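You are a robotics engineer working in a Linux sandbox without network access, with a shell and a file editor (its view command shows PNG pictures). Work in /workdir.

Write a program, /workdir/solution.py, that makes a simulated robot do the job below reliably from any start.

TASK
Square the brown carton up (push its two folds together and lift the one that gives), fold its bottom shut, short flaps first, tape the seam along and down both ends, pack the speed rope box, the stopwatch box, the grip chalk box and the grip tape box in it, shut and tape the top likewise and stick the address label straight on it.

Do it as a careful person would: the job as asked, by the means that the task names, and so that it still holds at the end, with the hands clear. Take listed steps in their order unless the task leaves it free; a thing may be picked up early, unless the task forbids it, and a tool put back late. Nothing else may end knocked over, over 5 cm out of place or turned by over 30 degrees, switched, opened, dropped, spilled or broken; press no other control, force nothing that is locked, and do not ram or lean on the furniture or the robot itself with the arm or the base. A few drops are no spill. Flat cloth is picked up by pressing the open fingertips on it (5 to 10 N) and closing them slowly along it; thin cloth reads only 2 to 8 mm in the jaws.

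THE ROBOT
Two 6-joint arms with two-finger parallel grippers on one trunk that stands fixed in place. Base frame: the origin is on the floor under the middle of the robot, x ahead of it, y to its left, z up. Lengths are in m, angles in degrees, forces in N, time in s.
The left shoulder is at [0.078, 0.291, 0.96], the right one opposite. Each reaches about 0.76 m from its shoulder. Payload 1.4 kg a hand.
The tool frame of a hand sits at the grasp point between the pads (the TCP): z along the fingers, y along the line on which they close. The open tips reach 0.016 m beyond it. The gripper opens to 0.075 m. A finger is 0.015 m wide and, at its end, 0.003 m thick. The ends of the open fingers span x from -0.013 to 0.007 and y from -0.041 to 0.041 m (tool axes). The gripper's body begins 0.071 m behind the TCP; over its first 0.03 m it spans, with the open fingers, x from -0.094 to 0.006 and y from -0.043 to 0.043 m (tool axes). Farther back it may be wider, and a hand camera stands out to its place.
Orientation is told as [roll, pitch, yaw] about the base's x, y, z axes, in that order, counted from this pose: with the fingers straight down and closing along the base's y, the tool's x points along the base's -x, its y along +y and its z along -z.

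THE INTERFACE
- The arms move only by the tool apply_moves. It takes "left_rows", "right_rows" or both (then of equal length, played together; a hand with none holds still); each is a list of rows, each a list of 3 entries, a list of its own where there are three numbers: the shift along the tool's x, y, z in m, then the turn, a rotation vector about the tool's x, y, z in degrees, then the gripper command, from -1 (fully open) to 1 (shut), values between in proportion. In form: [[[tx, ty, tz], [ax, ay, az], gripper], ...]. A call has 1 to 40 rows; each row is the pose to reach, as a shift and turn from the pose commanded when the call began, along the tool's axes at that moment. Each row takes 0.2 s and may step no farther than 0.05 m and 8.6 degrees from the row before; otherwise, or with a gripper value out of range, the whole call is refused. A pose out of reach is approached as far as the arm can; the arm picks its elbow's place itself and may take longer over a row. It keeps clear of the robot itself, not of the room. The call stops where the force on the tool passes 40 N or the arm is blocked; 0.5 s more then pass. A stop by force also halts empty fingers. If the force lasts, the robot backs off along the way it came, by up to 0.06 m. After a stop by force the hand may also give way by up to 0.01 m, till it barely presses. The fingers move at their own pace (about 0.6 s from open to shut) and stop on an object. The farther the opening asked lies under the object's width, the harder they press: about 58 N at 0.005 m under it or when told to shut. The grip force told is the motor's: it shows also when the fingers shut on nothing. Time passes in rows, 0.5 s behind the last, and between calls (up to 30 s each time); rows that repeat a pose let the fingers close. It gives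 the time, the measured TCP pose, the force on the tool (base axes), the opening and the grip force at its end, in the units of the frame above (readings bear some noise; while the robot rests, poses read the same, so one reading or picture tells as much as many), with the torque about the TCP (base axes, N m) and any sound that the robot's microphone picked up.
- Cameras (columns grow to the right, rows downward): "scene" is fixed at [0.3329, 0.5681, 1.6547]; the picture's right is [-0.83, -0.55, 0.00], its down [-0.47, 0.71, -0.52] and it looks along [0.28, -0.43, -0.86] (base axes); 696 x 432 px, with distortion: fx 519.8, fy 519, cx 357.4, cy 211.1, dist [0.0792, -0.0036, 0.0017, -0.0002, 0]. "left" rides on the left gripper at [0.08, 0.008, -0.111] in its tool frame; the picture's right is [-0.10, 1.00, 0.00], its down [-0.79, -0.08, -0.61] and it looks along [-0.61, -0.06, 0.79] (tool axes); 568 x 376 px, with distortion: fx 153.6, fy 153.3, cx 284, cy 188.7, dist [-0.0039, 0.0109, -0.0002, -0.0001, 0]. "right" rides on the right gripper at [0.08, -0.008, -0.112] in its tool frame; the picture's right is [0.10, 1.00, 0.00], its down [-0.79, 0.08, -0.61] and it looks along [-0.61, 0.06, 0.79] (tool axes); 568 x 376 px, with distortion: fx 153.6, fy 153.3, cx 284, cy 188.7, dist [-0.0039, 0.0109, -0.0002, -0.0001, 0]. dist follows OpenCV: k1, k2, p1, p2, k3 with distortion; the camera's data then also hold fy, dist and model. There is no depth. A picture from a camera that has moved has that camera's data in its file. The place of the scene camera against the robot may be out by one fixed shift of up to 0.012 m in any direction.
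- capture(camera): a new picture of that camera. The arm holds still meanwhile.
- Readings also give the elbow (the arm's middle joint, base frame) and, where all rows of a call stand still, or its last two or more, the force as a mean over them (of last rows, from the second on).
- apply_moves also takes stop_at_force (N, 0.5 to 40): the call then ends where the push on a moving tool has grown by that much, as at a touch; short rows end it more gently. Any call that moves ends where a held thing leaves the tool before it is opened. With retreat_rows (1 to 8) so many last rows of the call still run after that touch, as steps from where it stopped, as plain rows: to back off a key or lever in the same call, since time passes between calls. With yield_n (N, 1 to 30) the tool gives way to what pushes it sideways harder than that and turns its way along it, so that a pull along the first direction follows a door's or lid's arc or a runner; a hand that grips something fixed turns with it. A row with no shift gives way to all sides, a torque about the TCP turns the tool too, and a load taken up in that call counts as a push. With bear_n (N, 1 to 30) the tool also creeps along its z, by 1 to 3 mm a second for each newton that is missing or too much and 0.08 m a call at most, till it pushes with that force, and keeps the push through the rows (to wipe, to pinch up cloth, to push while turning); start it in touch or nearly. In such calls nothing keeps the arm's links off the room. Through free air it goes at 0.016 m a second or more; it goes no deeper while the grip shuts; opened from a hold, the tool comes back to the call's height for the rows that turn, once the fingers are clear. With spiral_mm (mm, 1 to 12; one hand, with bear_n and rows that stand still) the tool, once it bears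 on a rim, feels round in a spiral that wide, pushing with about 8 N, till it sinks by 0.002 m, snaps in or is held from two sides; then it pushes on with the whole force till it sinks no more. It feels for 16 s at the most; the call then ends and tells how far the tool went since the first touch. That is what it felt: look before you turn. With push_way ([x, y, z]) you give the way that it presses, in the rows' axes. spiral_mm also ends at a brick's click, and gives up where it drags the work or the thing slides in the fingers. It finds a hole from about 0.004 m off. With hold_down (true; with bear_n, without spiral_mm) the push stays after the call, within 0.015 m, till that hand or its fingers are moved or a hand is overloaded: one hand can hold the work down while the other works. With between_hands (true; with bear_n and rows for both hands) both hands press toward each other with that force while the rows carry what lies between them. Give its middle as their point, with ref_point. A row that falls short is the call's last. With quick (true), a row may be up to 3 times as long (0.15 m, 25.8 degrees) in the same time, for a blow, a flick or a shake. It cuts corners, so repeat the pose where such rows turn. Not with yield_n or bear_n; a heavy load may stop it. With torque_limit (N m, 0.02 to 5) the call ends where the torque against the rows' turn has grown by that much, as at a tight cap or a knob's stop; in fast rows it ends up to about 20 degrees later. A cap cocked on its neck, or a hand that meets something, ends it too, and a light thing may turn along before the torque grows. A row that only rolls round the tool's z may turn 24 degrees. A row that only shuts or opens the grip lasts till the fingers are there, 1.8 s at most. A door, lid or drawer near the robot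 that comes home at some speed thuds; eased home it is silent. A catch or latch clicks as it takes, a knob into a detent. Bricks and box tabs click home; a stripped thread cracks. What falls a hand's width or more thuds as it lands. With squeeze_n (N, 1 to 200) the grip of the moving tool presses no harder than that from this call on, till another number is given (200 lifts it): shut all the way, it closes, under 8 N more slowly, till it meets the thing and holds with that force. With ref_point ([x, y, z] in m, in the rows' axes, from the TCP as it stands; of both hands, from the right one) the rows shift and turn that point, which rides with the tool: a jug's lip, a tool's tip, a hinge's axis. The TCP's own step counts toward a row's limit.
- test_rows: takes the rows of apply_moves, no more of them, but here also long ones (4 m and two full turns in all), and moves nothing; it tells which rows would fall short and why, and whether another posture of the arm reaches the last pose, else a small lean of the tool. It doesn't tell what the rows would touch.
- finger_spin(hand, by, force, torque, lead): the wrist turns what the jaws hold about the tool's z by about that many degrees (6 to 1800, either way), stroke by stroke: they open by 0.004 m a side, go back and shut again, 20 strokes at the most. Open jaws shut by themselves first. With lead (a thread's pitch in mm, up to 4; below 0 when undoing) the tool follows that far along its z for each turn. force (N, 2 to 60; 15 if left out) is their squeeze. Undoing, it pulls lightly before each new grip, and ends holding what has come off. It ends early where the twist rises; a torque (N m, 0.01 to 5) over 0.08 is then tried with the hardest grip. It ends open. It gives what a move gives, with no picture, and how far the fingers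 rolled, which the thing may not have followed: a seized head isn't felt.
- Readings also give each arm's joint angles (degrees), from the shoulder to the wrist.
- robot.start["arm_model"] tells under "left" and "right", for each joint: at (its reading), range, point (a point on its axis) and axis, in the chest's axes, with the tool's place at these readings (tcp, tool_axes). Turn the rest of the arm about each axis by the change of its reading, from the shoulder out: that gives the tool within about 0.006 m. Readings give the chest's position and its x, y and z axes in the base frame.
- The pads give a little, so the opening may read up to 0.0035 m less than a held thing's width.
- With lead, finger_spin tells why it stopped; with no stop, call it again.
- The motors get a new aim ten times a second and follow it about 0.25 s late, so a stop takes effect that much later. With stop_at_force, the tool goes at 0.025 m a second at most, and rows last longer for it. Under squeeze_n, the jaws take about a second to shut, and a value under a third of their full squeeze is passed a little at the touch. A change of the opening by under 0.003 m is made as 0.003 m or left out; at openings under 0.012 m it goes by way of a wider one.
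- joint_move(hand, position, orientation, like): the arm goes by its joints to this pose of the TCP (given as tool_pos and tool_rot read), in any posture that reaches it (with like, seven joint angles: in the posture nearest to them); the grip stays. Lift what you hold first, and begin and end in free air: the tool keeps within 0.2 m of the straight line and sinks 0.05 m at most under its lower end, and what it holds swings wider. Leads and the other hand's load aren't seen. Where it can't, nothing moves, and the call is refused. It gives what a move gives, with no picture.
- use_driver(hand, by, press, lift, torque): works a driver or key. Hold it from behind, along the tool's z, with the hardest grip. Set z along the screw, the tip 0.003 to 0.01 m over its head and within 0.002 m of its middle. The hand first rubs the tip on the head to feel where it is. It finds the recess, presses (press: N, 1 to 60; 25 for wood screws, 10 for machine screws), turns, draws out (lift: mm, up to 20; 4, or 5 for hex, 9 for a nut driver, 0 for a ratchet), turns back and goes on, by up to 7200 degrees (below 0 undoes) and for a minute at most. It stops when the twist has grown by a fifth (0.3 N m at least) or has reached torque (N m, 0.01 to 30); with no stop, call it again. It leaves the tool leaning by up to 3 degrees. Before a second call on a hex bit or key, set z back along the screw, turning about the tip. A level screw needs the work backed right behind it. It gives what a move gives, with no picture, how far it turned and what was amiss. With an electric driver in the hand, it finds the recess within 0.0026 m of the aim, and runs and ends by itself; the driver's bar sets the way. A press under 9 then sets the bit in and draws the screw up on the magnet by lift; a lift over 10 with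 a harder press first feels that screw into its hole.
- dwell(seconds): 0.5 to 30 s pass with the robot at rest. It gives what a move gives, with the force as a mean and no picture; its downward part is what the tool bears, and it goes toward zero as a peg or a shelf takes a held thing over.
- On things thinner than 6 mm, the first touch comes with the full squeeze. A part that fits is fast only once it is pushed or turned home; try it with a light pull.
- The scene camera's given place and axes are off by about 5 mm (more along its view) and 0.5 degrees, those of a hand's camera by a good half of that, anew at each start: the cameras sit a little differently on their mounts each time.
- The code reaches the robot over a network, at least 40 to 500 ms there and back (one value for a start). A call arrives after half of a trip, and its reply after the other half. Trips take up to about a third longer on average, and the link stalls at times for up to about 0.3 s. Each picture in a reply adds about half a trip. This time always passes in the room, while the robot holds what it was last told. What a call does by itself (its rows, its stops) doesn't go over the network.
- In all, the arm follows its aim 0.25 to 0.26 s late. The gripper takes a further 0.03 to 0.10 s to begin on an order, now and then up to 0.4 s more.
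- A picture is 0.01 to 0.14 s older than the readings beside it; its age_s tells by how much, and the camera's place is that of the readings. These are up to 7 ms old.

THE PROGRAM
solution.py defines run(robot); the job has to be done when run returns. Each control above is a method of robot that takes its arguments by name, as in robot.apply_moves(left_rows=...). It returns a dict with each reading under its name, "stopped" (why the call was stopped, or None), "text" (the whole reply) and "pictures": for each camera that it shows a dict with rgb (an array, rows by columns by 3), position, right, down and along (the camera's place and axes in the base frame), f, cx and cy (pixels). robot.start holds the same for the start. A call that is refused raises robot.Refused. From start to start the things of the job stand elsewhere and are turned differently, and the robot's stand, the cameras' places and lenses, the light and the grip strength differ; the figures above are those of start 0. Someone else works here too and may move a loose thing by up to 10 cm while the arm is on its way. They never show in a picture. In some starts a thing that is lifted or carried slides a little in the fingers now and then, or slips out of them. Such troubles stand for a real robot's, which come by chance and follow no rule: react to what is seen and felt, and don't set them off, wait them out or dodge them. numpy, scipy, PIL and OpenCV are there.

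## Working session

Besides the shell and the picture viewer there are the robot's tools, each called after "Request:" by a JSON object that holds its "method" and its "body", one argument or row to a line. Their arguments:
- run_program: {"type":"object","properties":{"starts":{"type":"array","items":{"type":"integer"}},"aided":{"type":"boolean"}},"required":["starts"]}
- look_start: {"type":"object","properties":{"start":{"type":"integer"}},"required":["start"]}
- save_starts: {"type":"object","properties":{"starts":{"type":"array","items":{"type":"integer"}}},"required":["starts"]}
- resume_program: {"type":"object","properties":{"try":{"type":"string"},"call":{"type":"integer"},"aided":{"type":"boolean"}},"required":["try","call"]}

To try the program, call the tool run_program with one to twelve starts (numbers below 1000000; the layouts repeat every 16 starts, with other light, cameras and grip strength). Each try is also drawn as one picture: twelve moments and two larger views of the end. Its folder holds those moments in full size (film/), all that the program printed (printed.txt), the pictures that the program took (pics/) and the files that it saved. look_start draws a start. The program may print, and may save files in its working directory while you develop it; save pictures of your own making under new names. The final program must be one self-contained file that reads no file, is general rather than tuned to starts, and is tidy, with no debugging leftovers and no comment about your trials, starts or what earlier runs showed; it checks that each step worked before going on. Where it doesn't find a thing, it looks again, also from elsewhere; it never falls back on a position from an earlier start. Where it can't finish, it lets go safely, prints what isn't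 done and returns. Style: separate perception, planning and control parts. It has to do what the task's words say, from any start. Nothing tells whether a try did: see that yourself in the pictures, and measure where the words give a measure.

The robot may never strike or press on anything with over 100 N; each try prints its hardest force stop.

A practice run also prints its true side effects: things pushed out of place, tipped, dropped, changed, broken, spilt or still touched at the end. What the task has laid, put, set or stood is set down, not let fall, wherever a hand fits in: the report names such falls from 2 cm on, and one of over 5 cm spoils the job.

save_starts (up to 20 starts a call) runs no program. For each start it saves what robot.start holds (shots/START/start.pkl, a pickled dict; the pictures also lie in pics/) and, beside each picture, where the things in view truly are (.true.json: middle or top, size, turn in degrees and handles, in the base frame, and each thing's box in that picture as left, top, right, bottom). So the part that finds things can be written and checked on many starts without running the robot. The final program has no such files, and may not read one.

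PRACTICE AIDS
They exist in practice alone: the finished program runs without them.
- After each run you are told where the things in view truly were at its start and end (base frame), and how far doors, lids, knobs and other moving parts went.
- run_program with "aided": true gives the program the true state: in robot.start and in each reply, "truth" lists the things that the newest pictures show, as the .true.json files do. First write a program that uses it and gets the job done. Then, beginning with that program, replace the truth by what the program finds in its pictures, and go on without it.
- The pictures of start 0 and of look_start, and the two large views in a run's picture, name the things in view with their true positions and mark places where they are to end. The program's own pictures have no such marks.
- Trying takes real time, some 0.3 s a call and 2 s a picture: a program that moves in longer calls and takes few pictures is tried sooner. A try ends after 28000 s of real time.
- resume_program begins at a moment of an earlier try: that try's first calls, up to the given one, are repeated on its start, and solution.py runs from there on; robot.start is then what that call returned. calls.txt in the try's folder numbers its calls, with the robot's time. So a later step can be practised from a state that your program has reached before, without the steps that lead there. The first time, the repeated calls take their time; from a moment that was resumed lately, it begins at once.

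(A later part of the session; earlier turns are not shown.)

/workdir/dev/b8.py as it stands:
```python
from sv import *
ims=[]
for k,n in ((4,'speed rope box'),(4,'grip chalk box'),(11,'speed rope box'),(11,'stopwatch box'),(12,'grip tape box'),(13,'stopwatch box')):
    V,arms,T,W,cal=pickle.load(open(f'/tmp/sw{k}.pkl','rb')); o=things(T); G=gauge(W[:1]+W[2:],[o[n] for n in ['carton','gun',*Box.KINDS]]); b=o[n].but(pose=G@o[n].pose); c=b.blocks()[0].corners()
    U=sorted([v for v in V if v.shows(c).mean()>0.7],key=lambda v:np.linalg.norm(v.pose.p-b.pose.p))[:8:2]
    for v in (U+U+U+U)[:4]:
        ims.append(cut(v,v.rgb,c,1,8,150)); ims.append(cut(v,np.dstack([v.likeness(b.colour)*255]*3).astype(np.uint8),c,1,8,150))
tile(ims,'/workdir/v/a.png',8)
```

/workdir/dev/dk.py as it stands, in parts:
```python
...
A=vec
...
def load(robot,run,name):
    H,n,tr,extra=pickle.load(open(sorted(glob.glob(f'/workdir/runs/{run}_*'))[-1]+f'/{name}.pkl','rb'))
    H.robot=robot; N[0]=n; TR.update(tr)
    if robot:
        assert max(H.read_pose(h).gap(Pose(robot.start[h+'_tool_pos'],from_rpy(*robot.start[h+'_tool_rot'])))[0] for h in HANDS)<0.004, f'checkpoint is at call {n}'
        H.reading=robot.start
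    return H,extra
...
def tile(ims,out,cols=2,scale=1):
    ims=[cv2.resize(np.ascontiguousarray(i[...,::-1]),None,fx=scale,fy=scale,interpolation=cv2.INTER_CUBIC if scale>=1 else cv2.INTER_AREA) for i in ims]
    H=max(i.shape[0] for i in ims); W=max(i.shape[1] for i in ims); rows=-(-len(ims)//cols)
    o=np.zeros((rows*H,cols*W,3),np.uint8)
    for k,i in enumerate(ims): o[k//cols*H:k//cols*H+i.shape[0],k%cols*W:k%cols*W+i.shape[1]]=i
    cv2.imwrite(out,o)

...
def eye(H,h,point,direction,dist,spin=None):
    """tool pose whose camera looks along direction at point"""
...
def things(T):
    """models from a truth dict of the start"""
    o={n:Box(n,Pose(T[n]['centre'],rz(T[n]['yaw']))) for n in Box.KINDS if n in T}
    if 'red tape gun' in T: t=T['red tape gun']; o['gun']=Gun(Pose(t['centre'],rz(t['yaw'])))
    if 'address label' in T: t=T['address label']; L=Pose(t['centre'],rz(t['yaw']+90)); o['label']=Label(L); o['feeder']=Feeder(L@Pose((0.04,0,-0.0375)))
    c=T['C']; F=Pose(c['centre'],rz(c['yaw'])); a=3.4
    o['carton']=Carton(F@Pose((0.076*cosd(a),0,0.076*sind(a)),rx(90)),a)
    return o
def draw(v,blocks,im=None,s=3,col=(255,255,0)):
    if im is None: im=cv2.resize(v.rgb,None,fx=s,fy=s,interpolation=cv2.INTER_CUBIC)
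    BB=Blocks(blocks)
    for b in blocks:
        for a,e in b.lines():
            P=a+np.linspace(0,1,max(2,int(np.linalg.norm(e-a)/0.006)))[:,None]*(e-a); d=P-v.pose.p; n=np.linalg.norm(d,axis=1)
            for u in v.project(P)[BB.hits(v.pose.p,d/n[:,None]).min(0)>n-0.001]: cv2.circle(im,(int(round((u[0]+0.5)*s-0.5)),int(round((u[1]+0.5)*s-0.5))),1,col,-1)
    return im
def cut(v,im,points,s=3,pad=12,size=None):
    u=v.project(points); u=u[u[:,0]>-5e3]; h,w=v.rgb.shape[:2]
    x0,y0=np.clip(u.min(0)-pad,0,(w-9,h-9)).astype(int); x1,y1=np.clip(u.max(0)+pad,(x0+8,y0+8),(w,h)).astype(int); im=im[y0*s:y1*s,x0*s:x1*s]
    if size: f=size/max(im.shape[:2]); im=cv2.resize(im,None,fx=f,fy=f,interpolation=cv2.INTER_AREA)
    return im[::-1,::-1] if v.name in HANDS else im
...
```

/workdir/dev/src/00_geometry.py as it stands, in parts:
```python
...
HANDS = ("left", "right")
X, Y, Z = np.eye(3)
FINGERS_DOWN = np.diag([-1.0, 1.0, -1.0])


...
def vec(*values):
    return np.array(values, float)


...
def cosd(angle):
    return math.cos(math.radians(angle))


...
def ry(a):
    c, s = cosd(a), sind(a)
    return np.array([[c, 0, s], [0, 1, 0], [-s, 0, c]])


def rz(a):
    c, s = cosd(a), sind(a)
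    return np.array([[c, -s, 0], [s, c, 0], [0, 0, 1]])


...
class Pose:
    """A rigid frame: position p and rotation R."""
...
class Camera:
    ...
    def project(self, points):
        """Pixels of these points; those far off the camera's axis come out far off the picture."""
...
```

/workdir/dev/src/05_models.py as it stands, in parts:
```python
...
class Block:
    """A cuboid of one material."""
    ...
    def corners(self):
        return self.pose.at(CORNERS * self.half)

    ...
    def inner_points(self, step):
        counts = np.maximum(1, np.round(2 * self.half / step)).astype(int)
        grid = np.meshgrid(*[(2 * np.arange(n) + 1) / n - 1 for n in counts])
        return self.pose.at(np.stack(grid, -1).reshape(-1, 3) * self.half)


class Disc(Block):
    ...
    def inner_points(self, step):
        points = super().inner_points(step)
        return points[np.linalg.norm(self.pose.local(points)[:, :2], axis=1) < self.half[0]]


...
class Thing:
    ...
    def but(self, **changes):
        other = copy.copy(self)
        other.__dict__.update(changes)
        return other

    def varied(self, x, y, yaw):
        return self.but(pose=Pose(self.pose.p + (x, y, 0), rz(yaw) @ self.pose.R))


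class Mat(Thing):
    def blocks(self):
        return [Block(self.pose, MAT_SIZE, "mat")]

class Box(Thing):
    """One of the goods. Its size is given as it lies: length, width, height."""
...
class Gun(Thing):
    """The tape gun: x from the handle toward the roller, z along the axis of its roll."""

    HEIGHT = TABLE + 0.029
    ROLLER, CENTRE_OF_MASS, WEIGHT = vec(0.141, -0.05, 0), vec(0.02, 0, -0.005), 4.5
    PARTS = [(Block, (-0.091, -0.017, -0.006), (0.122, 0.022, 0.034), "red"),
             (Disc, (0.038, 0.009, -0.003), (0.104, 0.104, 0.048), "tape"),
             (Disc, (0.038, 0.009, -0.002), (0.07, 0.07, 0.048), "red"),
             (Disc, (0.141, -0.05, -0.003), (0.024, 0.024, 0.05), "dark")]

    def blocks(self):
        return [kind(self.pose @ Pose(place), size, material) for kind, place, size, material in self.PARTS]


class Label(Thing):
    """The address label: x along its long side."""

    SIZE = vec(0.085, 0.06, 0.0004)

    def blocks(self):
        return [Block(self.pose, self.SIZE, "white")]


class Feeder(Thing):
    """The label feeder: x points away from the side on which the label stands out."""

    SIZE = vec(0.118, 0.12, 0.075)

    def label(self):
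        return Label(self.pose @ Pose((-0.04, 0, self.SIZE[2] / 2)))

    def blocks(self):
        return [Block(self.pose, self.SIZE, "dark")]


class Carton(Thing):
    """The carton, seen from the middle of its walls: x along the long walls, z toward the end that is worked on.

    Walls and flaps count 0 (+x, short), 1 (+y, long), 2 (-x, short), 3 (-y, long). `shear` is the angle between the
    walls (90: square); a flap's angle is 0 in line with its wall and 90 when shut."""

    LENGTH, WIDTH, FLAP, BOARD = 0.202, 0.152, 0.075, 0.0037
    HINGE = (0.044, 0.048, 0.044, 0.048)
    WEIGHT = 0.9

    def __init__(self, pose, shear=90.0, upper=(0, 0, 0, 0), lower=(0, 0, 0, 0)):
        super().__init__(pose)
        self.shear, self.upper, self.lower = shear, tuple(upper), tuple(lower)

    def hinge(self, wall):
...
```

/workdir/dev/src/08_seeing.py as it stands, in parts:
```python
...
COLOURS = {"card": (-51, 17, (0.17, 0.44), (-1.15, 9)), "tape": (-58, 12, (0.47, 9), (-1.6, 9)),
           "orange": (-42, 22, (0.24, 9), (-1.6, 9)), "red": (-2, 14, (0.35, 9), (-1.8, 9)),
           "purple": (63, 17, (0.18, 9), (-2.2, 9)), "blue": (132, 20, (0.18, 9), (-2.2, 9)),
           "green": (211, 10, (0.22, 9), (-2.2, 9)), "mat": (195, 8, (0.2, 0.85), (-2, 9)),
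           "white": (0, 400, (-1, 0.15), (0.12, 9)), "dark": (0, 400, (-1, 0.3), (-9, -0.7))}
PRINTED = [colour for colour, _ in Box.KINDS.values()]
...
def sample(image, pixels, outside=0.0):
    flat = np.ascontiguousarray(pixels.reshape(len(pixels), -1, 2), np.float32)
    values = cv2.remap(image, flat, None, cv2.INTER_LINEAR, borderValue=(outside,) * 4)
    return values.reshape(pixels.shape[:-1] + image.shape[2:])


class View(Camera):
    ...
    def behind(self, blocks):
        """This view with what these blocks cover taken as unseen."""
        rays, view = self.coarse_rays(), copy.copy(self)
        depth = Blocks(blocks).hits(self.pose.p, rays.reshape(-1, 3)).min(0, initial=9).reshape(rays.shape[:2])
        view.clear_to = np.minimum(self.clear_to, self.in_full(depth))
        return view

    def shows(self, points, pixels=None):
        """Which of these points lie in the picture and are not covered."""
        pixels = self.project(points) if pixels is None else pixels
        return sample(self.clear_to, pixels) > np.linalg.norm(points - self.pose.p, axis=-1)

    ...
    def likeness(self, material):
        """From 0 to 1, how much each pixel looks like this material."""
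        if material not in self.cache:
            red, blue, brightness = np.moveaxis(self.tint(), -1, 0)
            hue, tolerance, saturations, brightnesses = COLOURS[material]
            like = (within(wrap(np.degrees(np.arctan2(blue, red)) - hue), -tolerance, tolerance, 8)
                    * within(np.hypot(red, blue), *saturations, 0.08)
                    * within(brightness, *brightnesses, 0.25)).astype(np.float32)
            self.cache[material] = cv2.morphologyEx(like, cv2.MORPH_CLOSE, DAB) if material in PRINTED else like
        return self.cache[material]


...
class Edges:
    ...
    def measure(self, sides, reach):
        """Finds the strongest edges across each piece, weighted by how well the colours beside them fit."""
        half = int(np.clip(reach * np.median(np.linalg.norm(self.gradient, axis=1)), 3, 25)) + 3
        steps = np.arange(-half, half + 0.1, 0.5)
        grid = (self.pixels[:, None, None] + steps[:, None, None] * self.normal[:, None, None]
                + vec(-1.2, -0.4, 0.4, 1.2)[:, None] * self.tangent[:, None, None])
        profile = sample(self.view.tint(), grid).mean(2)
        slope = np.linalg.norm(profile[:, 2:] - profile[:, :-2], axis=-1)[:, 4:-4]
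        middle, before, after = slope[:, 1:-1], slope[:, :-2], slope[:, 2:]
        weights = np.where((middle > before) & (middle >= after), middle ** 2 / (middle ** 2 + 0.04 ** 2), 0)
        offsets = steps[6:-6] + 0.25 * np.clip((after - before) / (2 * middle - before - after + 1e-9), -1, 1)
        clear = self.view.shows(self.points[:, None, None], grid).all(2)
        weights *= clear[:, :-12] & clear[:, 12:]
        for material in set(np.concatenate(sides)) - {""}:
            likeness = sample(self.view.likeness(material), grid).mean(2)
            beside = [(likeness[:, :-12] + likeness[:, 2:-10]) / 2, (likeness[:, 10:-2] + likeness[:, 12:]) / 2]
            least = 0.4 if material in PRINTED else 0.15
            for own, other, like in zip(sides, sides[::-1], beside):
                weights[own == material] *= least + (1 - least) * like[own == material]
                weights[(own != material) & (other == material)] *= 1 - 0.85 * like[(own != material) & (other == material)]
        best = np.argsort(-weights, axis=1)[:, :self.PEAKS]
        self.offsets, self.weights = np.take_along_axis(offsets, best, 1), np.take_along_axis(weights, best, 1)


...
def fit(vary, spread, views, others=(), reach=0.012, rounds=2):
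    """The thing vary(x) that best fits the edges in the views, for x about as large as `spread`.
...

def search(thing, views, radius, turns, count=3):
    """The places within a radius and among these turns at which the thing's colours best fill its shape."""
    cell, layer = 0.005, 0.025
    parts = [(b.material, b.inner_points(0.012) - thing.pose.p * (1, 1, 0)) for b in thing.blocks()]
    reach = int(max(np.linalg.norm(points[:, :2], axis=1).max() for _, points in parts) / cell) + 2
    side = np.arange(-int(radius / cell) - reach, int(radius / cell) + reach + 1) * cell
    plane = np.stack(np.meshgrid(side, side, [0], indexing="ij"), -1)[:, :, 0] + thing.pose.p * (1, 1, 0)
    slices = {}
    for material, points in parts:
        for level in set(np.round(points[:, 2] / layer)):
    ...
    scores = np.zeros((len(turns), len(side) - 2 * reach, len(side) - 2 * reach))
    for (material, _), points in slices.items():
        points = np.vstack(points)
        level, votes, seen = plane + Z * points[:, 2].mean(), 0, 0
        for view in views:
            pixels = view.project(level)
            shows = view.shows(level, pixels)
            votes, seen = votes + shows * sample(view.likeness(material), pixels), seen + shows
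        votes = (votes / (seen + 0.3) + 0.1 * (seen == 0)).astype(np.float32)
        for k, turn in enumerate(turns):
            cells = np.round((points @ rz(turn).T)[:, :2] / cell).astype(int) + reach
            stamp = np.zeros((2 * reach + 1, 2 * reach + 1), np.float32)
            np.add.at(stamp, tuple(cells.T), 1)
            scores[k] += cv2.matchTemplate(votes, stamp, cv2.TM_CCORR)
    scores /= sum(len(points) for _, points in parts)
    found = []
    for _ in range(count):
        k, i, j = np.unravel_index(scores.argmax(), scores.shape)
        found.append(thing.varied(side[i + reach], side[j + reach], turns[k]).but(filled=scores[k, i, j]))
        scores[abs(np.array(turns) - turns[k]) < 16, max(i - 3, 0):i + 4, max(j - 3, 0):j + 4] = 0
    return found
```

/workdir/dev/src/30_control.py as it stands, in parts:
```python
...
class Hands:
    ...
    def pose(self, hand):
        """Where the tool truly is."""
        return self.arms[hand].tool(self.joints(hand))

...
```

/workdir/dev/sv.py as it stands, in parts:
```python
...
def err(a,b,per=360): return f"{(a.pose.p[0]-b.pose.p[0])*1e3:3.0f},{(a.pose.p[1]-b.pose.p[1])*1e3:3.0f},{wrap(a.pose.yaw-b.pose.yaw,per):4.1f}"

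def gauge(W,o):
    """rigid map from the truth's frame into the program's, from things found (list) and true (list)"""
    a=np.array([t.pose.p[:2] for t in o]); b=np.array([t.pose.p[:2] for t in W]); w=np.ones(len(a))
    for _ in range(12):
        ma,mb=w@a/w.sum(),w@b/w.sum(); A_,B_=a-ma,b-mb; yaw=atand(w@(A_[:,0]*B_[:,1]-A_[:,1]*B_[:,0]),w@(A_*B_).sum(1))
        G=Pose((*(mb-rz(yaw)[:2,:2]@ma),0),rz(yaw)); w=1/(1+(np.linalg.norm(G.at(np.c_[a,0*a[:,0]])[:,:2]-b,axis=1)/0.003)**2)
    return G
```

```bash
cd /workdir/dev; python3 - <<'E'
p='src/05_models.py'; s=open(p).read()
a=s.index('    PARTS = [(Block, (-0.091'); b=s.index('class Label(')
s=s[:a]+'''    PARTS = [(Block, (-0.087, -0.0177, -0.001), (0.127, 0.02, 0.028), "red"),
             (Disc, (0.0365, 0.01, -0.001), (0.108, 0.108, 0.048), "tape"),
             (Disc, (0.0365, 0.01, 0.0), (0.07, 0.07, 0.048), "red"),
             (Disc, (0.141, -0.05, -0.003), (0.024, 0.024, 0.05), "dark")]

    def blocks(self):
        return [kind(self.pose @ Pose(place), size, material) for kind, place, size, material in self.PARTS]

    def hull(self):
        return self.blocks() + [Block(self.pose @ Pose((0.1, -0.02, -0.003), rz(-35)), (0.09, 0.05, 0.052))]


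'''+s[b:]
s=s.replace('''        return self.but(pose=Pose(self.pose.p + (x, y, 0), rz(yaw) @ self.pose.R))
''','''        return self.but(pose=Pose(self.pose.p + (x, y, 0), rz(yaw) @ self.pose.R))

    def hull(self):
        """Blocks that cover all of it."""
        return self.blocks()
''')
open(p,'w').write(s)
p='src/08_seeing.py'; s=open(p).read()
s=s.replace('''def search(thing, views, radius, turns, count=3):
    """The places within a radius and among these turns at which the thing's colours best fill its shape."""''','''def search(thing, views, radius, turns, places=3, each=4):
    """Guesses within a radius and among these turns at which the thing's colours fill its shape: some for each of the best places."""''')
s=s.replace("votes = (votes / (seen + 0.3) + 0.1 * (seen == 0)).astype(np.float32)","votes = ((votes + 0.1) / (seen + 1)).astype(np.float32)")
a=s.index('    found = []\n    for _ in range(count):')
s=s[:a]+'''    for _ in range(places):
        guesses, around = [], np.unravel_index(scores.argmax(), scores.shape)[1:]
        for _ in range(each):
            k, i, j = np.unravel_index(scores.argmax(), scores.shape)
            guesses.append(thing.varied(side[i + reach], side[j + reach], turns[k]))
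            scores[abs(np.array(turns) - turns[k]) < 16, max(i - 3, 0):i + 4, max(j - 3, 0):j + 4] = 0
        scores[:, max(around[0] - 12, 0):around[0] + 13, max(around[1] - 12, 0):around[1] + 13] = 0
        yield guesses


def find(thing, views, radius, turns, known=(), each=4, enough=0.3):
    """The thing where the views show it, within a radius of its pose and at one of these turns from it; or None."""
    others = [block for other in known for block in other.hull()]
    masked = [view.behind(others) for view in views]
    for guesses in search(thing, masked, radius, turns, each=each):
        best = max((fit(guess.varied, (0.008, 0.008, 8), views, others, 0.014) for guess in guesses), key=lambda t: t.score)
        if best.support > enough:
            return best
    return None
'''
open(p,'w').write(s)
E
cat > b10.py <<'E'
from sv import *
for k in eval(sys.argv[1]):
    V,arms,T,W,cal=pickle.load(open(f'/tmp/sw{k}.pkl','rb')); o=things(T); G=gauge(W[:1]+W[2:],[o[n] for n in ['carton','gun',*Box.KINDS]]); o={n:t.but(pose=G@t.pose) for n,t in o.items()}
    K=[W[0]]; s=f'{k:2}'; t0=time.time()
    g=find(Gun(Pose((0.5,-0.4,0.749))),V,0.25,np.arange(0,360,6),K,2); K.append(g); s+=f' |{g.support:.2f} {err(g,o["gun"])}'
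    for n in Box.KINDS:
        f=find(Box(n,Pose((0.52,0.05,0.72+Box.KINDS[n][1][2]/2))),V,0.42,np.arange(0,180,6),K)
        if f: K=K+[f]
        s+=f' |{f.support:.2f} {err(f,o[n],180)}' if f else ' | none'
    print(s,round(time.time()-t0),flush=True)
E
export OMP_NUM_THREADS=1 OPENBLAS_NUM_THREADS=1; python3 b10.py 'range(8)' > /tmp/o1 & python3 b10.py 'range(8,16)' > /tmp/o2; wait; cat /tmp/o1 /tmp/o2
```

```text
 0 |0.40  -3,  1, 0.2 |0.61   0, -1,-0.1 |0.60  -2, -1,-1.4 |0.69   0,  1,-0.4 |0.65  -1,  1,-0.3 7
 1 |0.60   2, -1,-0.1 |0.66   0,  1,-0.3 |0.62  -0,  0,-0.0 |0.67  -1, -1, 0.2 |0.63   0,  0, 0.1 6
 2 |0.48  -1,  0, 0.3 |0.52   0,  0, 0.0 |0.55  -0,  0,-0.1 |0.54   0,  0, 0.3 |0.55  -0,  0, 0.2 7
 3 |0.47   1, -0, 0.0 |0.59  -0,  1, 0.2 |0.48   1,  1,-1.5 |0.59   0,  1,-0.2 |0.53   0, -0, 0.1 6
 4 |0.61  -2, -0,-0.3 |0.59   2,  0,-0.4 |0.49   2, -1,-0.6 |0.63   1, -1,-1.4 |0.63   1,  0,-0.3 6
 5 |0.56  -2,  0, 0.0 |0.59  -0, -0,-0.1 |0.63  -0, -0,-0.2 |0.63   0, -0, 0.8 |0.59   0, -0, 0.3 6
 6 |0.68   1,  1, 0.1 |0.67   1, -1,-0.7 |0.59  -0,  0,-0.0 |0.74  -0, -1,-0.0 |0.70  -0, -0,-0.3 6
 7 |0.52  -0,  0, 0.0 |0.63  -0,  1,-0.3 |0.69   0,  0,-0.3 |0.72  -0, -0,-0.2 |0.62   0, -1,-0.3 6
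 8 |0.46   1,  0, 0.4 |0.49   0,  0,-0.3 |0.50  -1, -1,-0.7 |0.52   1,  0,-0.1 |0.48  -0,  1,-0.8 6
 9 |0.60   1,  0,-0.3 |0.61   0, -0, 0.3 |0.59   0, -1, 0.0 |0.61  -0, -1,-0.7 |0.58  -0, -0, 0.1 6
10 |0.54  -3,  1,-0.4 |0.49   0,  3,-0.7 |0.46   1,  1,-0.6 |0.56  -2, -1,-1.1 | none 6
11 |0.53   1,  1,-0.5 | none |0.48  -0, -0, 1.4 |0.57  -0, -0,-0.3 |0.51   0,  1, 0.4 6
12 |0.49  -0, -1, 0.4 |0.58   0,  1, 0.4 |0.55   0,  0, 0.3 |0.54   1,  1, 0.2 |0.60  -0, -1, 0.4 6
13 |0.53   1,  0, 0.1 |0.53  -0, -0,-0.6 |0.43   0, -1, 1.1 |0.67  -0, -0,-0.4 |0.38  12,  9, 0.0 6
14 |0.46  -2, -1, 0.1 |0.69   0,  1, 0.2 |0.61   0, -1,-0.4 |0.60  -0, -1,-0.7 |0.57   0,  0, 0.4 6
15 |0.49  -0, -0, 0.8 |0.55  -1, -0, 0.5 |0.55   1,  1, 0.7 |0.59  -0,  1, 0.1 |0.64  -0,  0,-0.0 6
```

```bash
cd /workdir/dev; sed -i "s/for k,n in ((4.*/for k,n in ((10,'grip tape box'),(11,'speed rope box'),(13,'grip tape box')):/" b8.py; export OMP_NUM_THREADS=1 OPENBLAS_NUM_THREADS=1; python3 b8.py
```

```text
(no output)
```

View /workdir/v/a.png

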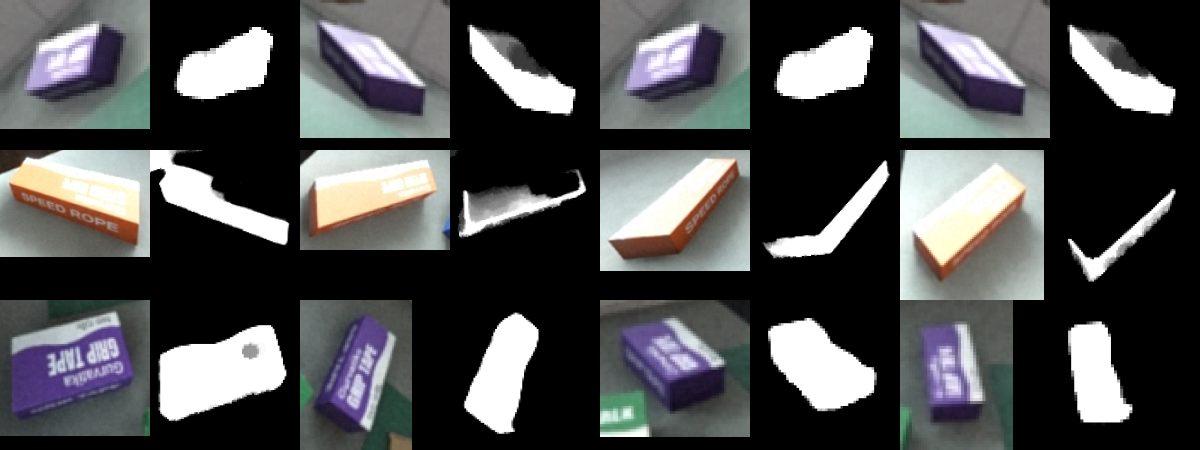

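```bash
cd /workdir/dev; python3 - <<'E'
p='src/08_seeing.py'; s=open(p).read()
s=s.replace('''            hue, tolerance, saturations, brightnesses = COLOURS[material]
''','''            hue, tolerance, saturations, brightnesses = COLOURS[material]
            tolerance = tolerance + 22 * (self.rgb.max(-1) > 244)
''')
s=s.replace('''            least = 0.4 if material in PRINTED else 0.15
            for own, other, like in zip(sides, sides[::-1], beside):
                weights[own == material] *= least + (1 - least) * like[own == material]
''','''            least = 0.5 if material in PRINTED else 0.15
            for own, other, like in zip(sides, sides[::-1], beside):
                weights[own == material] *= least + (1 - least) * like[own == material]
''')
s=s.replace('''        if best.support > enough:
''','''        best = max(best, fit(best.varied, (0.014, 0.014, 10), views, others, 0.022), key=lambda t: t.score)
        if best.support > enough:
''')
open(p,'w').write(s)
E
cat > b13.py <<'E'
from sv import *
ims=[]
for k in (0,3,6,9,11,13):
    V,arms,T,W,cal=pickle.load(open(f'/tmp/sw{k}.pkl','rb')); o=things(T); G=gauge(W[:1]+W[2:],[o[n] for n in ['carton','gun',*Box.KINDS]]); g=o['feeder'].but(pose=G@o['feeder'].pose); BL=g.blocks()+g.label().blocks(); c=np.vstack([b.corners() for b in BL])
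    U=sorted([v for v in V if v.shows(c).mean()>0.7],key=lambda v:np.linalg.norm(v.pose.p-g.pose.p)); print(k,len(U),g.pose.p,round(g.pose.yaw))
    for v in (U*3)[:3]: ims.append(cut(v,draw(v,BL,s=4),c,4,10,240))
tile(ims,'/workdir/v/a.png',6); print([k for k in T])
E
export OMP_NUM_THREADS=1 OPENBLAS_NUM_THREADS=1; python3 b10.py '(10,11,13,4)' > /tmp/o1 & python3 b13.py; wait; cat /tmp/o1
```

```text
0 3 [ 0.8198 -0.2553  0.7575] 14
3 4 [ 0.7896 -0.2526  0.7575] 13
6 5 [ 0.7046 -0.2369  0.7575] 5
9 7 [ 0.6242 -0.2553  0.7575] 0
11 4 [ 0.7727 -0.2694  0.7575] 18
13 5 [ 0.6486 -0.2055  0.7575] -9
['C', 'speed rope box', 'C inside', 'stopwatch box', 'grip chalk box', 'grip tape box', 'address label', 'C back bottom flap', 'C front bottom flap', 'C back wall', 'C left bottom flap', 'C left wall', 'C back top flap', 'C front top flap', 'C left top flap', 'red tape gun', 'label feeder', 'carton leaflet', 'C right wall', 'C right bottom flap', 'C right top flap', 'striker rod', 'keeper rod', 'rod grip', 'game ball', 'bearing clip']
10 |0.54  -3,  1,-0.4 |0.51   0,  3,-0.7 |0.49   1,  1,-0.6 |0.58  -2, -1,-1.2 | none 8
11 |0.53   0,  1,-0.5 | none |0.53   0, -0,-0.6 |0.57  -0, -0,-0.5 |0.54   1,  1, 0.5 7
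13 |0.54   1,  0, 0.1 |0.56  -0, -0,-0.6 |0.57  -0, -0,-0.2 |0.69  -0, -0,-0.3 |0.61  -1, -0,-1.1 7
 4 |0.61  -2, -0,-0.3 |0.61   2,  0,-0.4 |0.52   2, -1,-0.6 |0.65   1, -1,-1.3 |0.65   1,  0,-0.3 7
```

View /workdir/v/a.png

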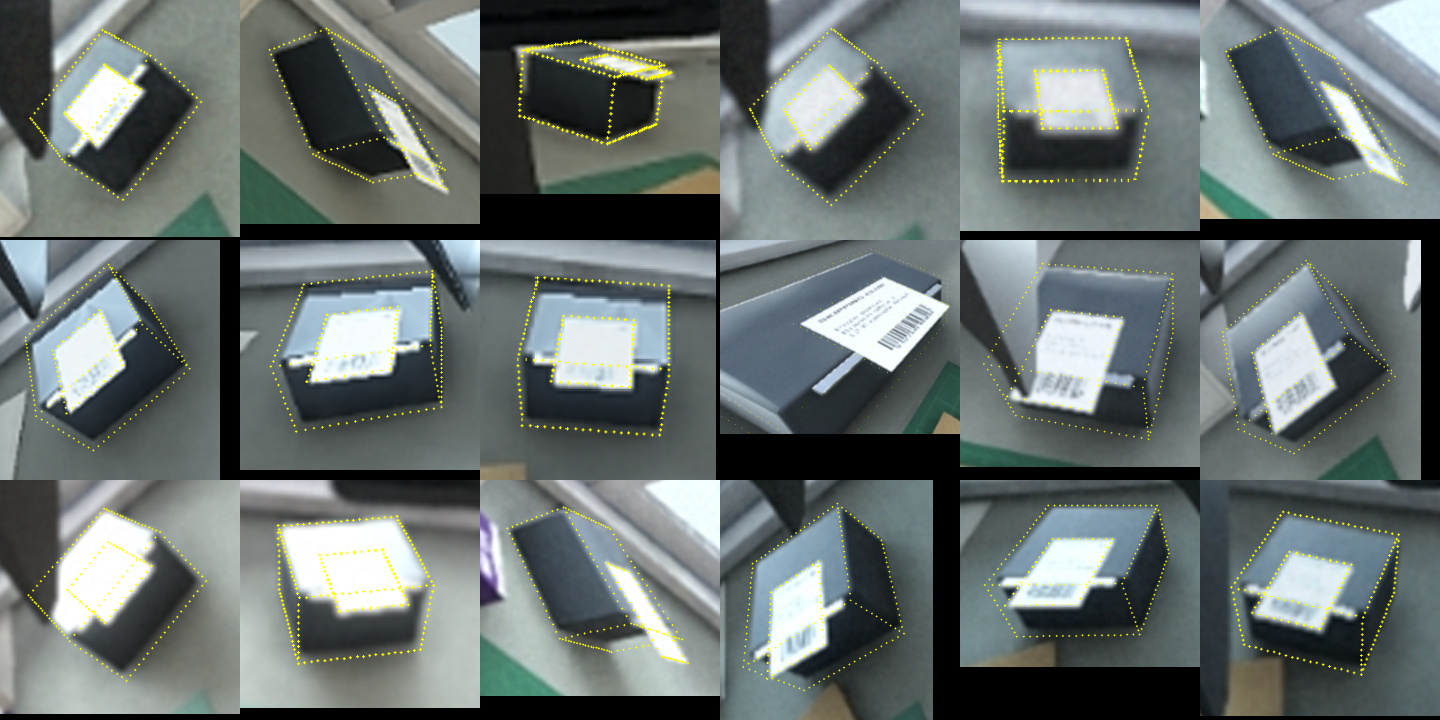

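```bash
cd /workdir/dev; cat > b12.py <<'E'
from sv import *
R=[]
class F(Thing):
    def blocks(s): return s.B
for k in (5,6,8,9,13,12):
    V,arms,T,W,cal=pickle.load(open(f'/tmp/sw{k}.pkl','rb')); o=things(T); G=gauge(W[:1]+W[2:],[o[n] for n in ['carton','gun',*Box.KINDS]]); g=o['feeder'].but(pose=G@o['feeder'].pose)
    last=[0]
    def vary(x,y,yaw,dx,dy,dz,lx,lz):
        last[0]=(x,y,yaw/1e3,dx,dy,dz,lx,lz); P=g.varied(x,y,yaw).pose
        return F(P).but(B=[Block(P@Pose((0.003,0,dz/2-0.001)),A(0.108,0.11,0.073)+(dx,dy,dz),'dark'),Block(P@Pose((-0.04+lx,0,0.0375+lz)),Label.SIZE,'white')])
    f=fit(vary,[0.004,0.003,2,0.006,0.006,0.003,0.004,0.001],V,[],0.012,3); R.append(last[0]); print(k,np.round(np.array(last[0])*1e3,1),round(f.support,2),T['label feeder']['centre'],T['label feeder']['size'],T['address label']['centre'],T['address label']['size'],T['carton leaflet']['centre'],T['carton leaflet']['size'],T['carton leaflet']['yaw'])
print(np.round(np.median(R,0)*1e3,1))
for k in range(16):
    T=pickle.load(open(f'/tmp/sw{k}.pkl','rb'))[2]; t=T.get('carton leaflet',{}); print(k,t.get('centre'),t.get('size'),t.get('yaw'),t.get('tilt'),T['address label']['centre'],T['address label']['yaw']+90)
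E
export OMP_NUM_THREADS=1 OPENBLAS_NUM_THREADS=1; python3 b12.py
```

```text
5 [ 0.9 -1.2 -0.3 -0.4  7.4  0.1 -2.8 -0.7] 0.31 [0.658, -0.248, 0.757] [0.12, 0.118, 0.075] [0.619, -0.237, 0.795] [0.06, 0.085, 0.0] [0.743, 0.105, 0.853] [0.42, 0.193, 0.265] -99.0
6 [ 0.7 -1.2 -0.4 -0.5  6.9 -2.2 -1.6 -1.6] 0.28 [0.699, -0.236, 0.757] [0.12, 0.118, 0.075] [0.658, -0.239, 0.795] [0.06, 0.085, 0.0] [0.723, 0.126, 0.853] [0.42, 0.193, 0.265] -100.0
8 [ 3.3 -0.2  0.5 -2.   7.1  1.9 -2.8 -0.1] 0.28 [0.629, -0.195, 0.757] [0.12, 0.118, 0.075] [0.589, -0.187, 0.795] [0.06, 0.085, 0.0] [0.754, 0.2, 0.853] [0.42, 0.193, 0.265] -86.0
9 [-0.1 -1.   0.  -0.8  5.2 -0.9 -1.7 -0.9] 0.25 [0.626, -0.26, 0.757] [0.12, 0.118, 0.075] [0.586, -0.26, 0.795] [0.06, 0.085, 0.0] [0.754, 0.06, 0.853] [0.42, 0.193, 0.265] -90.0
13 [ 0.6 -1.7 -0.2 -2.1  7.3 -0.4 -1.7 -1.6] 0.25 [0.66, -0.187, 0.757] [0.12, 0.118, 0.075] [0.62, -0.181, 0.795] [0.06, 0.085, 0.0] [0.744, 0.208, 0.853] [0.42, 0.193, 0.265] -87.0Traceback (most recent call last):
  File "/workdir/dev/b12.py", line 11, in <module>
    f=fit(vary,[0.004,0.003,2,0.006,0.006,0.003,0.004,0.001],V,[],0.012,3); R.append(last[0]); print(k,np.round(np.array(last[0])*1e3,1),round(f.support,2),T['label feeder']['centre'],T['label feeder']['size'],T['address label']['centre'],T['address label']['size'],T['carton leaflet']['centre'],T['carton leaflet']['size'],T['carton leaflet']['yaw'])
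                                                                                                                                                                                                                                                                          ~^^^^^^^^^^^^^^^^^^
KeyError: 'carton leaflet'
```

```bash
cd /workdir/dev; cat > b13.py <<'E'
from sv import *
ims=[]
for k in range(16):
    V,arms,T,W,cal=pickle.load(open(f'/tmp/sw{k}.pkl','rb')); o=things(T); G=gauge(W[:1]+W[2:],[o[n] for n in ['carton','gun',*Box.KINDS]]); t=T.get('carton leaflet',{}); print(k,t.get('centre'),t.get('size'),t.get('yaw'),t.get('tilt'),'label',T['address label']['centre'],T['address label']['yaw']+90,'mat',W[1].pose.p[:2].round(3))
    if k in (6,9,13):
        P=G@Pose(t['centre'],rz(t['yaw'])); BL=[Block(P,t['size'])]; c=BL[0].corners()
        U=sorted(V,key=lambda v:-v.shows(BL[0].inner_points(0.04)).mean())
        for v in U[:3]: ims.append(cut(v,draw(v,BL,s=2),c,2,10,400))
tile(ims,'/workdir/v/a.png',3)
E
export OMP_NUM_THREADS=1 OPENBLAS_NUM_THREADS=1; python3 b13.py
```

```text
0 None None None None label [0.783, -0.256, 0.795] 15.0 mat [ 0.532 -0.077]
1 None None None None label [0.678, -0.369, 0.795] -6.0 mat [ 0.434 -0.182]
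2 None None None None label [0.636, -0.31, 0.795] 0.0 mat [ 0.435 -0.121]
3 None None None None label [0.746, -0.263, 0.795] 13.0 mat [ 0.491 -0.069]
4 [0.88, 0.003, 0.853] [0.42, 0.193, 0.265] -101.0 0 label [0.768, -0.39, 0.795] 8.0 mat [ 0.545 -0.167]
5 [0.743, 0.105, 0.853] [0.42, 0.193, 0.265] -99.0 0 label [0.619, -0.237, 0.795] -16.0 mat [ 0.393 -0.073]
6 [0.723, 0.126, 0.853] [0.42, 0.193, 0.265] -100.0 0 label [0.658, -0.239, 0.795] 5.0 mat [ 0.392 -0.071]
7 [0.766, 0.079, 0.853] [0.42, 0.193, 0.265] -93.0 0 label [0.627, -0.277, 0.795] -13.0 mat [ 0.383 -0.075]
8 [0.754, 0.2, 0.853] [0.42, 0.193, 0.265] -86.0 0 label [0.589, -0.187, 0.795] -11.0 mat [ 0.374 -0.011]
9 [0.754, 0.06, 0.853] [0.42, 0.193, 0.265] -90.0 0 label [0.586, -0.26, 0.795] 0.0 mat [ 0.382 -0.068]
10 [0.86, -0.01, 0.853] [0.42, 0.193, 0.265] -84.0 0 label [0.737, -0.311, 0.795] -27.0 mat [ 0.493 -0.112]
11 None None None None label [0.737, -0.268, 0.795] 19.0 mat [ 0.485 -0.079]
12 None None None None label [0.67, -0.438, 0.795] 9.0 mat [ 0.431 -0.229]
13 [0.744, 0.208, 0.853] [0.42, 0.193, 0.265] -87.0 0 label [0.62, -0.181, 0.795] -7.0 mat [ 0.379 -0.033]
14 None None None None label [0.802, -0.301, 0.795] -19.0 mat [ 0.536 -0.126]
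15 None None None None label [0.706, -0.279, 0.795] -9.0 mat [ 0.487 -0.13 ]
```

View /workdir/v/a.png

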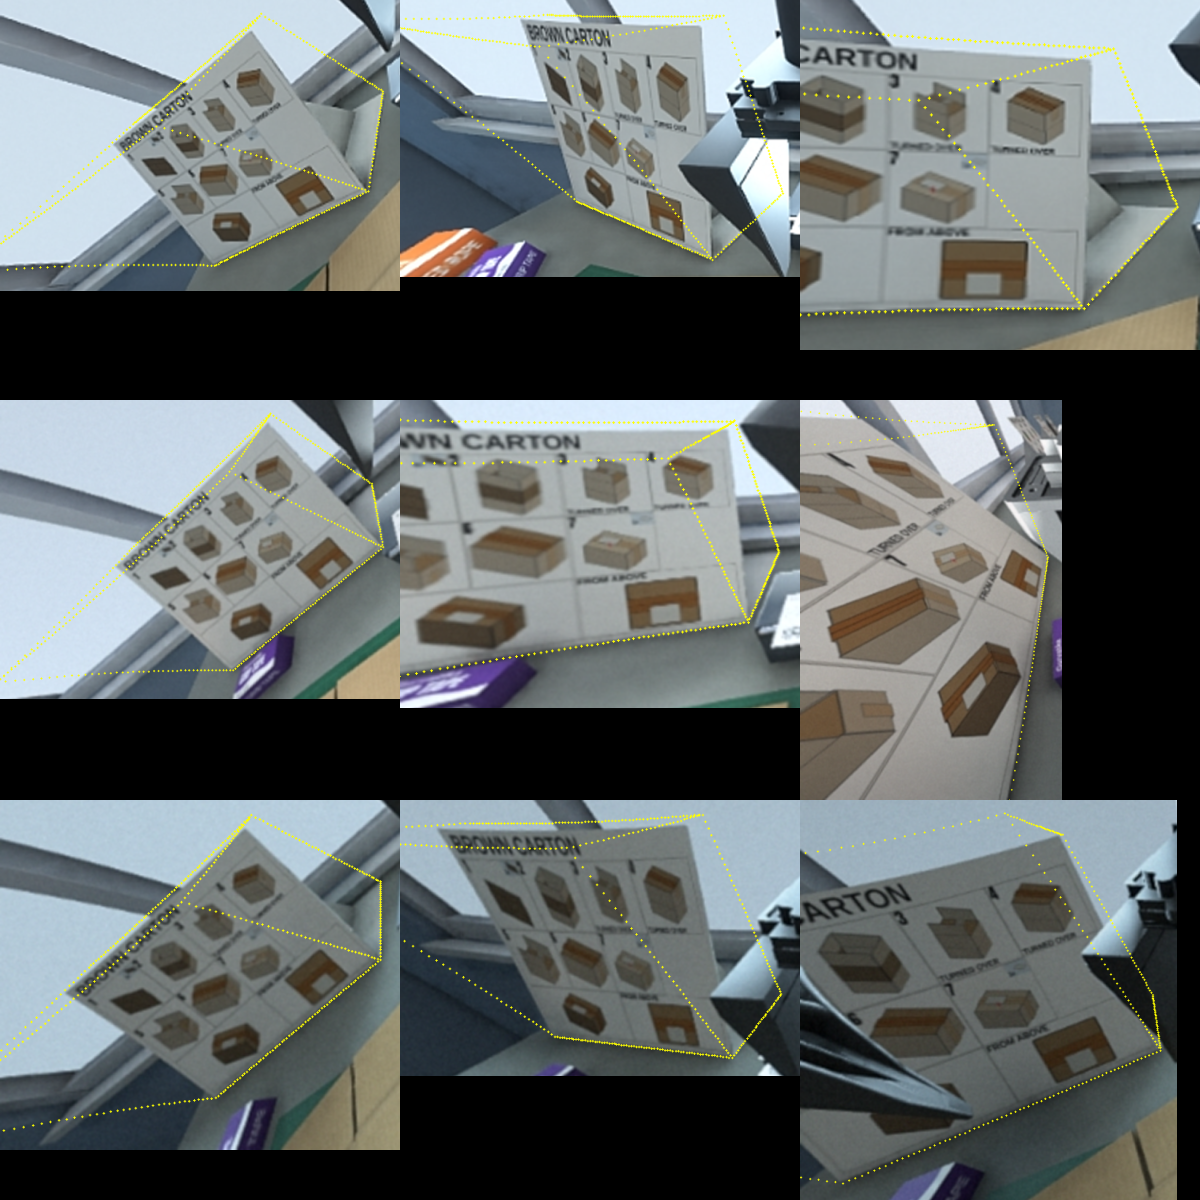

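```bash
cd /workdir/dev; cat > b14.py <<'E'
from sv import *
class F(Thing):
    def blocks(s): return s.B
COLOURS['sheet']=(0,400,(-1,0.2),(-0.7,9)); ims=[]
for k in (6,9,13,7):
    V,arms,T,W,cal=pickle.load(open(f'/tmp/sw{k}.pkl','rb')); o=things(T); G=gauge(W[:1]+W[2:],[o[n] for n in ['carton','gun',*Box.KINDS]]); t=T['carton leaflet']
    P=G@Pose((*t['centre'][:2],0.72),rz(t['yaw']+90))@Pose((-0.0965,0,0)); best=None
    for lean0 in (15,20,25,30):
        last=[0]
        def vary(x,lean):
            last[0]=(x,lean0+lean); Q=P@Pose((x,0,0),ry(lean0+lean)); h=0.265/cosd(lean0+lean)
            return F(Q).but(B=[Block(Q@Pose((0,0,h/2)),(0.002,0.42,h),'sheet')],h=h)
        f=fit(vary,[0.004,3],V,[],0.02,3)
        if best is None or f.score>best[0].score: best=(f,last[0])
    f=best[0]; print(k,np.round(best[1],3),f.support,f.h)
    g=f.pose.at(np.stack(np.meshgrid([0],np.arange(0.21,-0.21,-0.001),np.arange(f.h,0,-0.001),indexing='ij'),-1)[0].transpose(1,0,2))
    v=max(V,key=lambda v:v.shows(g).mean()); ims.append(sample(v.rgb,v.project(g))); print([round(v.shows(g).mean(),2) for v in V])
tile(ims,'/workdir/v/a.png',2)
E
export OMP_NUM_THREADS=1 OPENBLAS_NUM_THREADS=1; python3 b14.py; ls ../shots/0/pics ../shots/12/pics; python3 - <<'E'
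import json
for k in range(16):
    try:
        d=json.load(open(f'/workdir/shots/{k}/pics/000_scene.true.json')); d=d if isinstance(d,list) else d['things']; print(k,[(t['centre'],t['yaw'],t['size']) for t in d if 'leaflet' in t['name']])
    except Exception as e: print(k,e)
E
```

```text
6 [ 0.002 28.118] 0.11324093465824257 0.30046065554912055
[np.float64(0.31), np.float64(0.49), np.float64(0.5), np.float64(1.0), np.float64(0.0), np.float64(0.22), np.float64(0.5), np.float64(0.2), np.float64(0.57), np.float64(0.03), np.float64(0.31), np.float64(0.0), np.float64(0.2), np.float64(0.77), np.float64(0.0), np.float64(0.0), np.float64(0.0), np.float64(0.0), np.float64(0.13), np.float64(0.91), np.float64(0.11), np.float64(0.09), np.float64(0.09), np.float64(0.67)]
9 [ 0.002 29.878] 0.13437667073338025 0.30562110336506676
[np.float64(0.2), np.float64(0.35), np.float64(0.51), np.float64(1.0), np.float64(0.0), np.float64(0.32), np.float64(0.39), np.float64(0.07), np.float64(0.69), np.float64(0.02), np.float64(0.18), np.float64(0.0), np.float64(0.13), np.float64(0.69), np.float64(0.0), np.float64(0.0), np.float64(0.0), np.float64(0.0), np.float64(0.06), np.float64(0.63), np.float64(0.04), np.float64(0.1), np.float64(0.05), np.float64(0.86)]
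13 [ 0.003 29.584] 0.13355545698765595 0.30472758361340374
[np.float64(0.3), np.float64(0.54), np.float64(0.52), np.float64(1.0), np.float64(0.0), np.float64(0.13), np.float64(0.48), np.float64(0.13), np.float64(0.42), np.float64(0.0), np.float64(0.35), np.float64(0.0), np.float64(0.13), np.float64(0.63), np.float64(0.0), np.float64(0.0), np.float64(0.0), np.float64(0.0), np.float64(0.16), np.float64(0.93), np.float64(0.08), np.float64(0.33), np.float64(0.21), np.float64(0.57)]
7 [ 0.004 29.547] 0.120661112099764 0.3046143388735894
[np.float64(0.21), np.float64(0.24), np.float64(0.41), np.float64(1.0), np.float64(0.0), np.float64(0.24), np.float64(0.4), np.float64(0.02), np.float64(0.63), np.float64(0.01), np.float64(0.26), np.float64(0.0), np.float64(0.17), np.float64(0.68), np.float64(0.0), np.float64(0.0), np.float64(0.0), np.float64(0.0), np.float64(0.06), np.float64(0.58), np.float64(0.08), np.float64(0.05), np.float64(0.04), np.float64(0.98)]
../shots/0/pics:
000_left.json
000_left.png
000_left.true.json
000_right.json
000_right.png
000_right.true.json
000_scene.json
000_scene.png
000_scene.true.json

../shots/12/pics:
000_left.json
000_left.png
000_left.true.json
000_right.json
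000_right.png
000_right.true.json
000_scene.json
000_scene.png
000_scene.true.json
0 []
1 []
2 []
3 []
4 []
5 []
6 []
7 []
8 []
9 []
10 []
11 []
12 []
13 []
14 []
15 []
```

View /workdir/v/a.png

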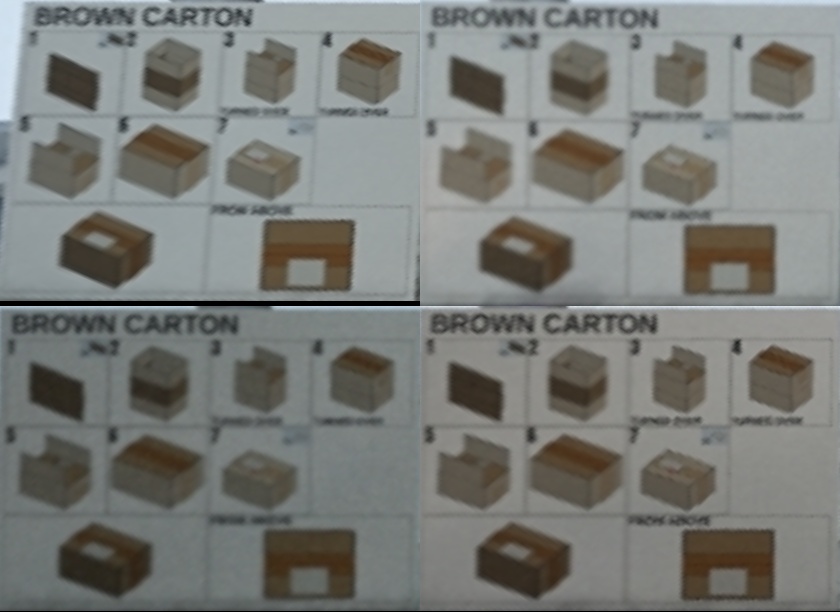

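```bash
cd /workdir/dev; python3 - <<'E'
p='src/05_models.py'; s=open(p).read()
a=s.index('class Feeder('); b=s.index('class Carton(')
s=s[:a]+'''class Feeder(Thing):
    """The label feeder with its label: x points away from the side on which the label stands out."""

    SIZE = vec(0.107, 0.117, 0.073)

    def label(self):
        return Label(self.pose @ Pose((-0.045, 0, self.SIZE[2] / 2 + 0.001)))

    def blocks(self):
        return [Block(self.pose, self.SIZE, "dark")] + self.label().blocks()


class Placard(Thing):
    """The leaning sheet with the instructions, seen from the middle of its foot. It is known by its brown drawings."""

    DRAWINGS = [(0.153, 0.22), (0.05, 0.228), (-0.052, 0.23), (-0.152, 0.23), (0.153, 0.138), (0.053, 0.14), (-0.05, 0.13),
                (0.11, 0.052), (-0.1, 0.046)]

    def blocks(self):
        return [Block(self.pose @ Pose(FREE, ry(30)) @ Pose((0, y, z)), (0.002, 0.05, 0.05), "drawing") for y, z in self.DRAWINGS]

    def hull(self):
        return [Block(self.pose @ Pose(FREE, ry(30)) @ Pose((0.01, 0, 0.152)), (0.03, 0.43, 0.31))]


'''+s[b:]
open(p,'w').write(s)
p='src/00_geometry.py'; s=open(p).read()
s=s.replace('X, Y, Z = np.eye(3)\n','X, Y, Z = np.eye(3)\nFREE = np.zeros(3)\n'); open(p,'w').write(s)
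p='src/08_seeing.py'; s=open(p).read()
s=s.replace('''"dark": (0, 400, (-1, 0.3), (-9, -0.7))}''','''"dark": (0, 400, (-1, 0.3), (-9, -0.55)),
           "drawing": (-45, 25, (0.13, 9), (-2, 0.3))}''')
s=s.replace("guesses.append(thing.varied(side[i + reach], side[j + reach], turns[k]))","guesses.append(thing.varied(side[i + reach], side[j + reach], turns[k]).but(filled=scores[k, i, j]))")
open(p,'w').write(s)
p='dk.py'; s=open(p).read()
s=s.replace("o['feeder']=Feeder(L@Pose((0.04,0,-0.0375)))","o['feeder']=Feeder(L@Pose((0.044,0,-0.0385)))\n    if 'carton leaflet' in T: t=T['carton leaflet']; o['placard']=Placard(Pose((*t['centre'][:2],0.72),rz(t['yaw']+90))@Pose((-0.094,0,0)))")
open(p,'w').write(s)
E
cat > b10.py <<'E'
from sv import *
for k in eval(sys.argv[1]):
    V,arms,T,W,cal=pickle.load(open(f'/tmp/sw{k}.pkl','rb')); o=things(T); G=gauge(W[:1]+W[2:],[o[n] for n in ['carton','gun',*Box.KINDS]]); o={n:t.but(pose=G@t.pose) for n,t in o.items()}
    K=[o[n] for n in ['carton','gun',*Box.KINDS]]; s=f'{k:2}'; t0=time.time()
    f=find(Feeder(Pose((0.72,-0.3,0.7565))),V,0.2,np.arange(-42,43,6),K,3,0.0); s+=f' |{f.support:.2f} {f.filled:.2f} {err(f,o["feeder"])}'
    B=[b for t in K for b in t.hull()]
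    p=next(search(Placard(Pose((0.72,0.08,0.72))),[v.behind(B) for v in V],0.25,np.arange(-20,21,4)))[0]; s+=f' |{p.filled:.2f} {p.pose.p[:2]} {p.pose.yaw:.0f} '+(err(p,o['placard']) if 'placard' in o else '')
    print(s,round(time.time()-t0),flush=True)
E
export OMP_NUM_THREADS=1 OPENBLAS_NUM_THREADS=1; python3 b10.py 'range(8)' > /tmp/o1 & python3 b10.py 'range(8,16)' > /tmp/o2; wait; cat /tmp/o1 /tmp/o2
```

```text
 0 |0.39 0.54  -4, -1, 0.0 |0.76 [0.845 0.12 ] 0  3
 1 |0.12 0.49 -40,  5,-0.1 |0.78 [ 0.7   -0.005] 4  3
 2 |0.10 0.43 -42, -1,-0.6 |0.74 [0.715 0.015] 0  3
 3 |0.15 0.50 -11, -1, 1.0 |0.58 [0.795 0.115] 4  3
 4 |0.17 0.53 -35, -7,-1.3 |0.77 [0.795 0.03 ] -12  -2,  4,-1.6 3
 5 |0.11 0.39 -18,-19,-18.6 |0.69 [0.655 0.11 ] -8  -5, -4, 1.6 3
 6 |0.14 0.42 -14, -3,-0.9 |0.60 [0.635 0.14 ] -12  -3, -1,-1.8 3
 7 |0.11 0.43 -32, -6,-16.1 |0.77 [0.67  0.075] -4  -3, -0,-0.0 3
 8 |0.08 0.36 -36,-12,-22.7 |0.73 [0.65  0.215] 8   7,  6, 2.4 3
 9 |0.08 0.33 -55,  1, 9.7 |0.66 [0.655 0.065] 0  -1,  0,-0.5 3
10 |0.09 0.61 -57,  1,45.5 |0.67 [ 0.78  -0.005] 8   7, -0, 0.2 3
11 |0.09 0.49 -40,-13, 0.0 |0.77 [0.79 0.12] 0  3
12 |0.13 0.40 -48, -6, 3.1 |0.75 [0.705 0.03 ] -8  3
13 |0.09 0.43 -49,-16,-38.5 |0.79 [0.65 0.18] 4   0, -4, 2.6 3
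14 |0.17 0.62 -24,  4,-4.5 |0.74 [0.825 0.045] 4  3
15 |0.10 0.48 -25,  6,36.0 |0.71 [0.785 0.01 ] -4  3
```

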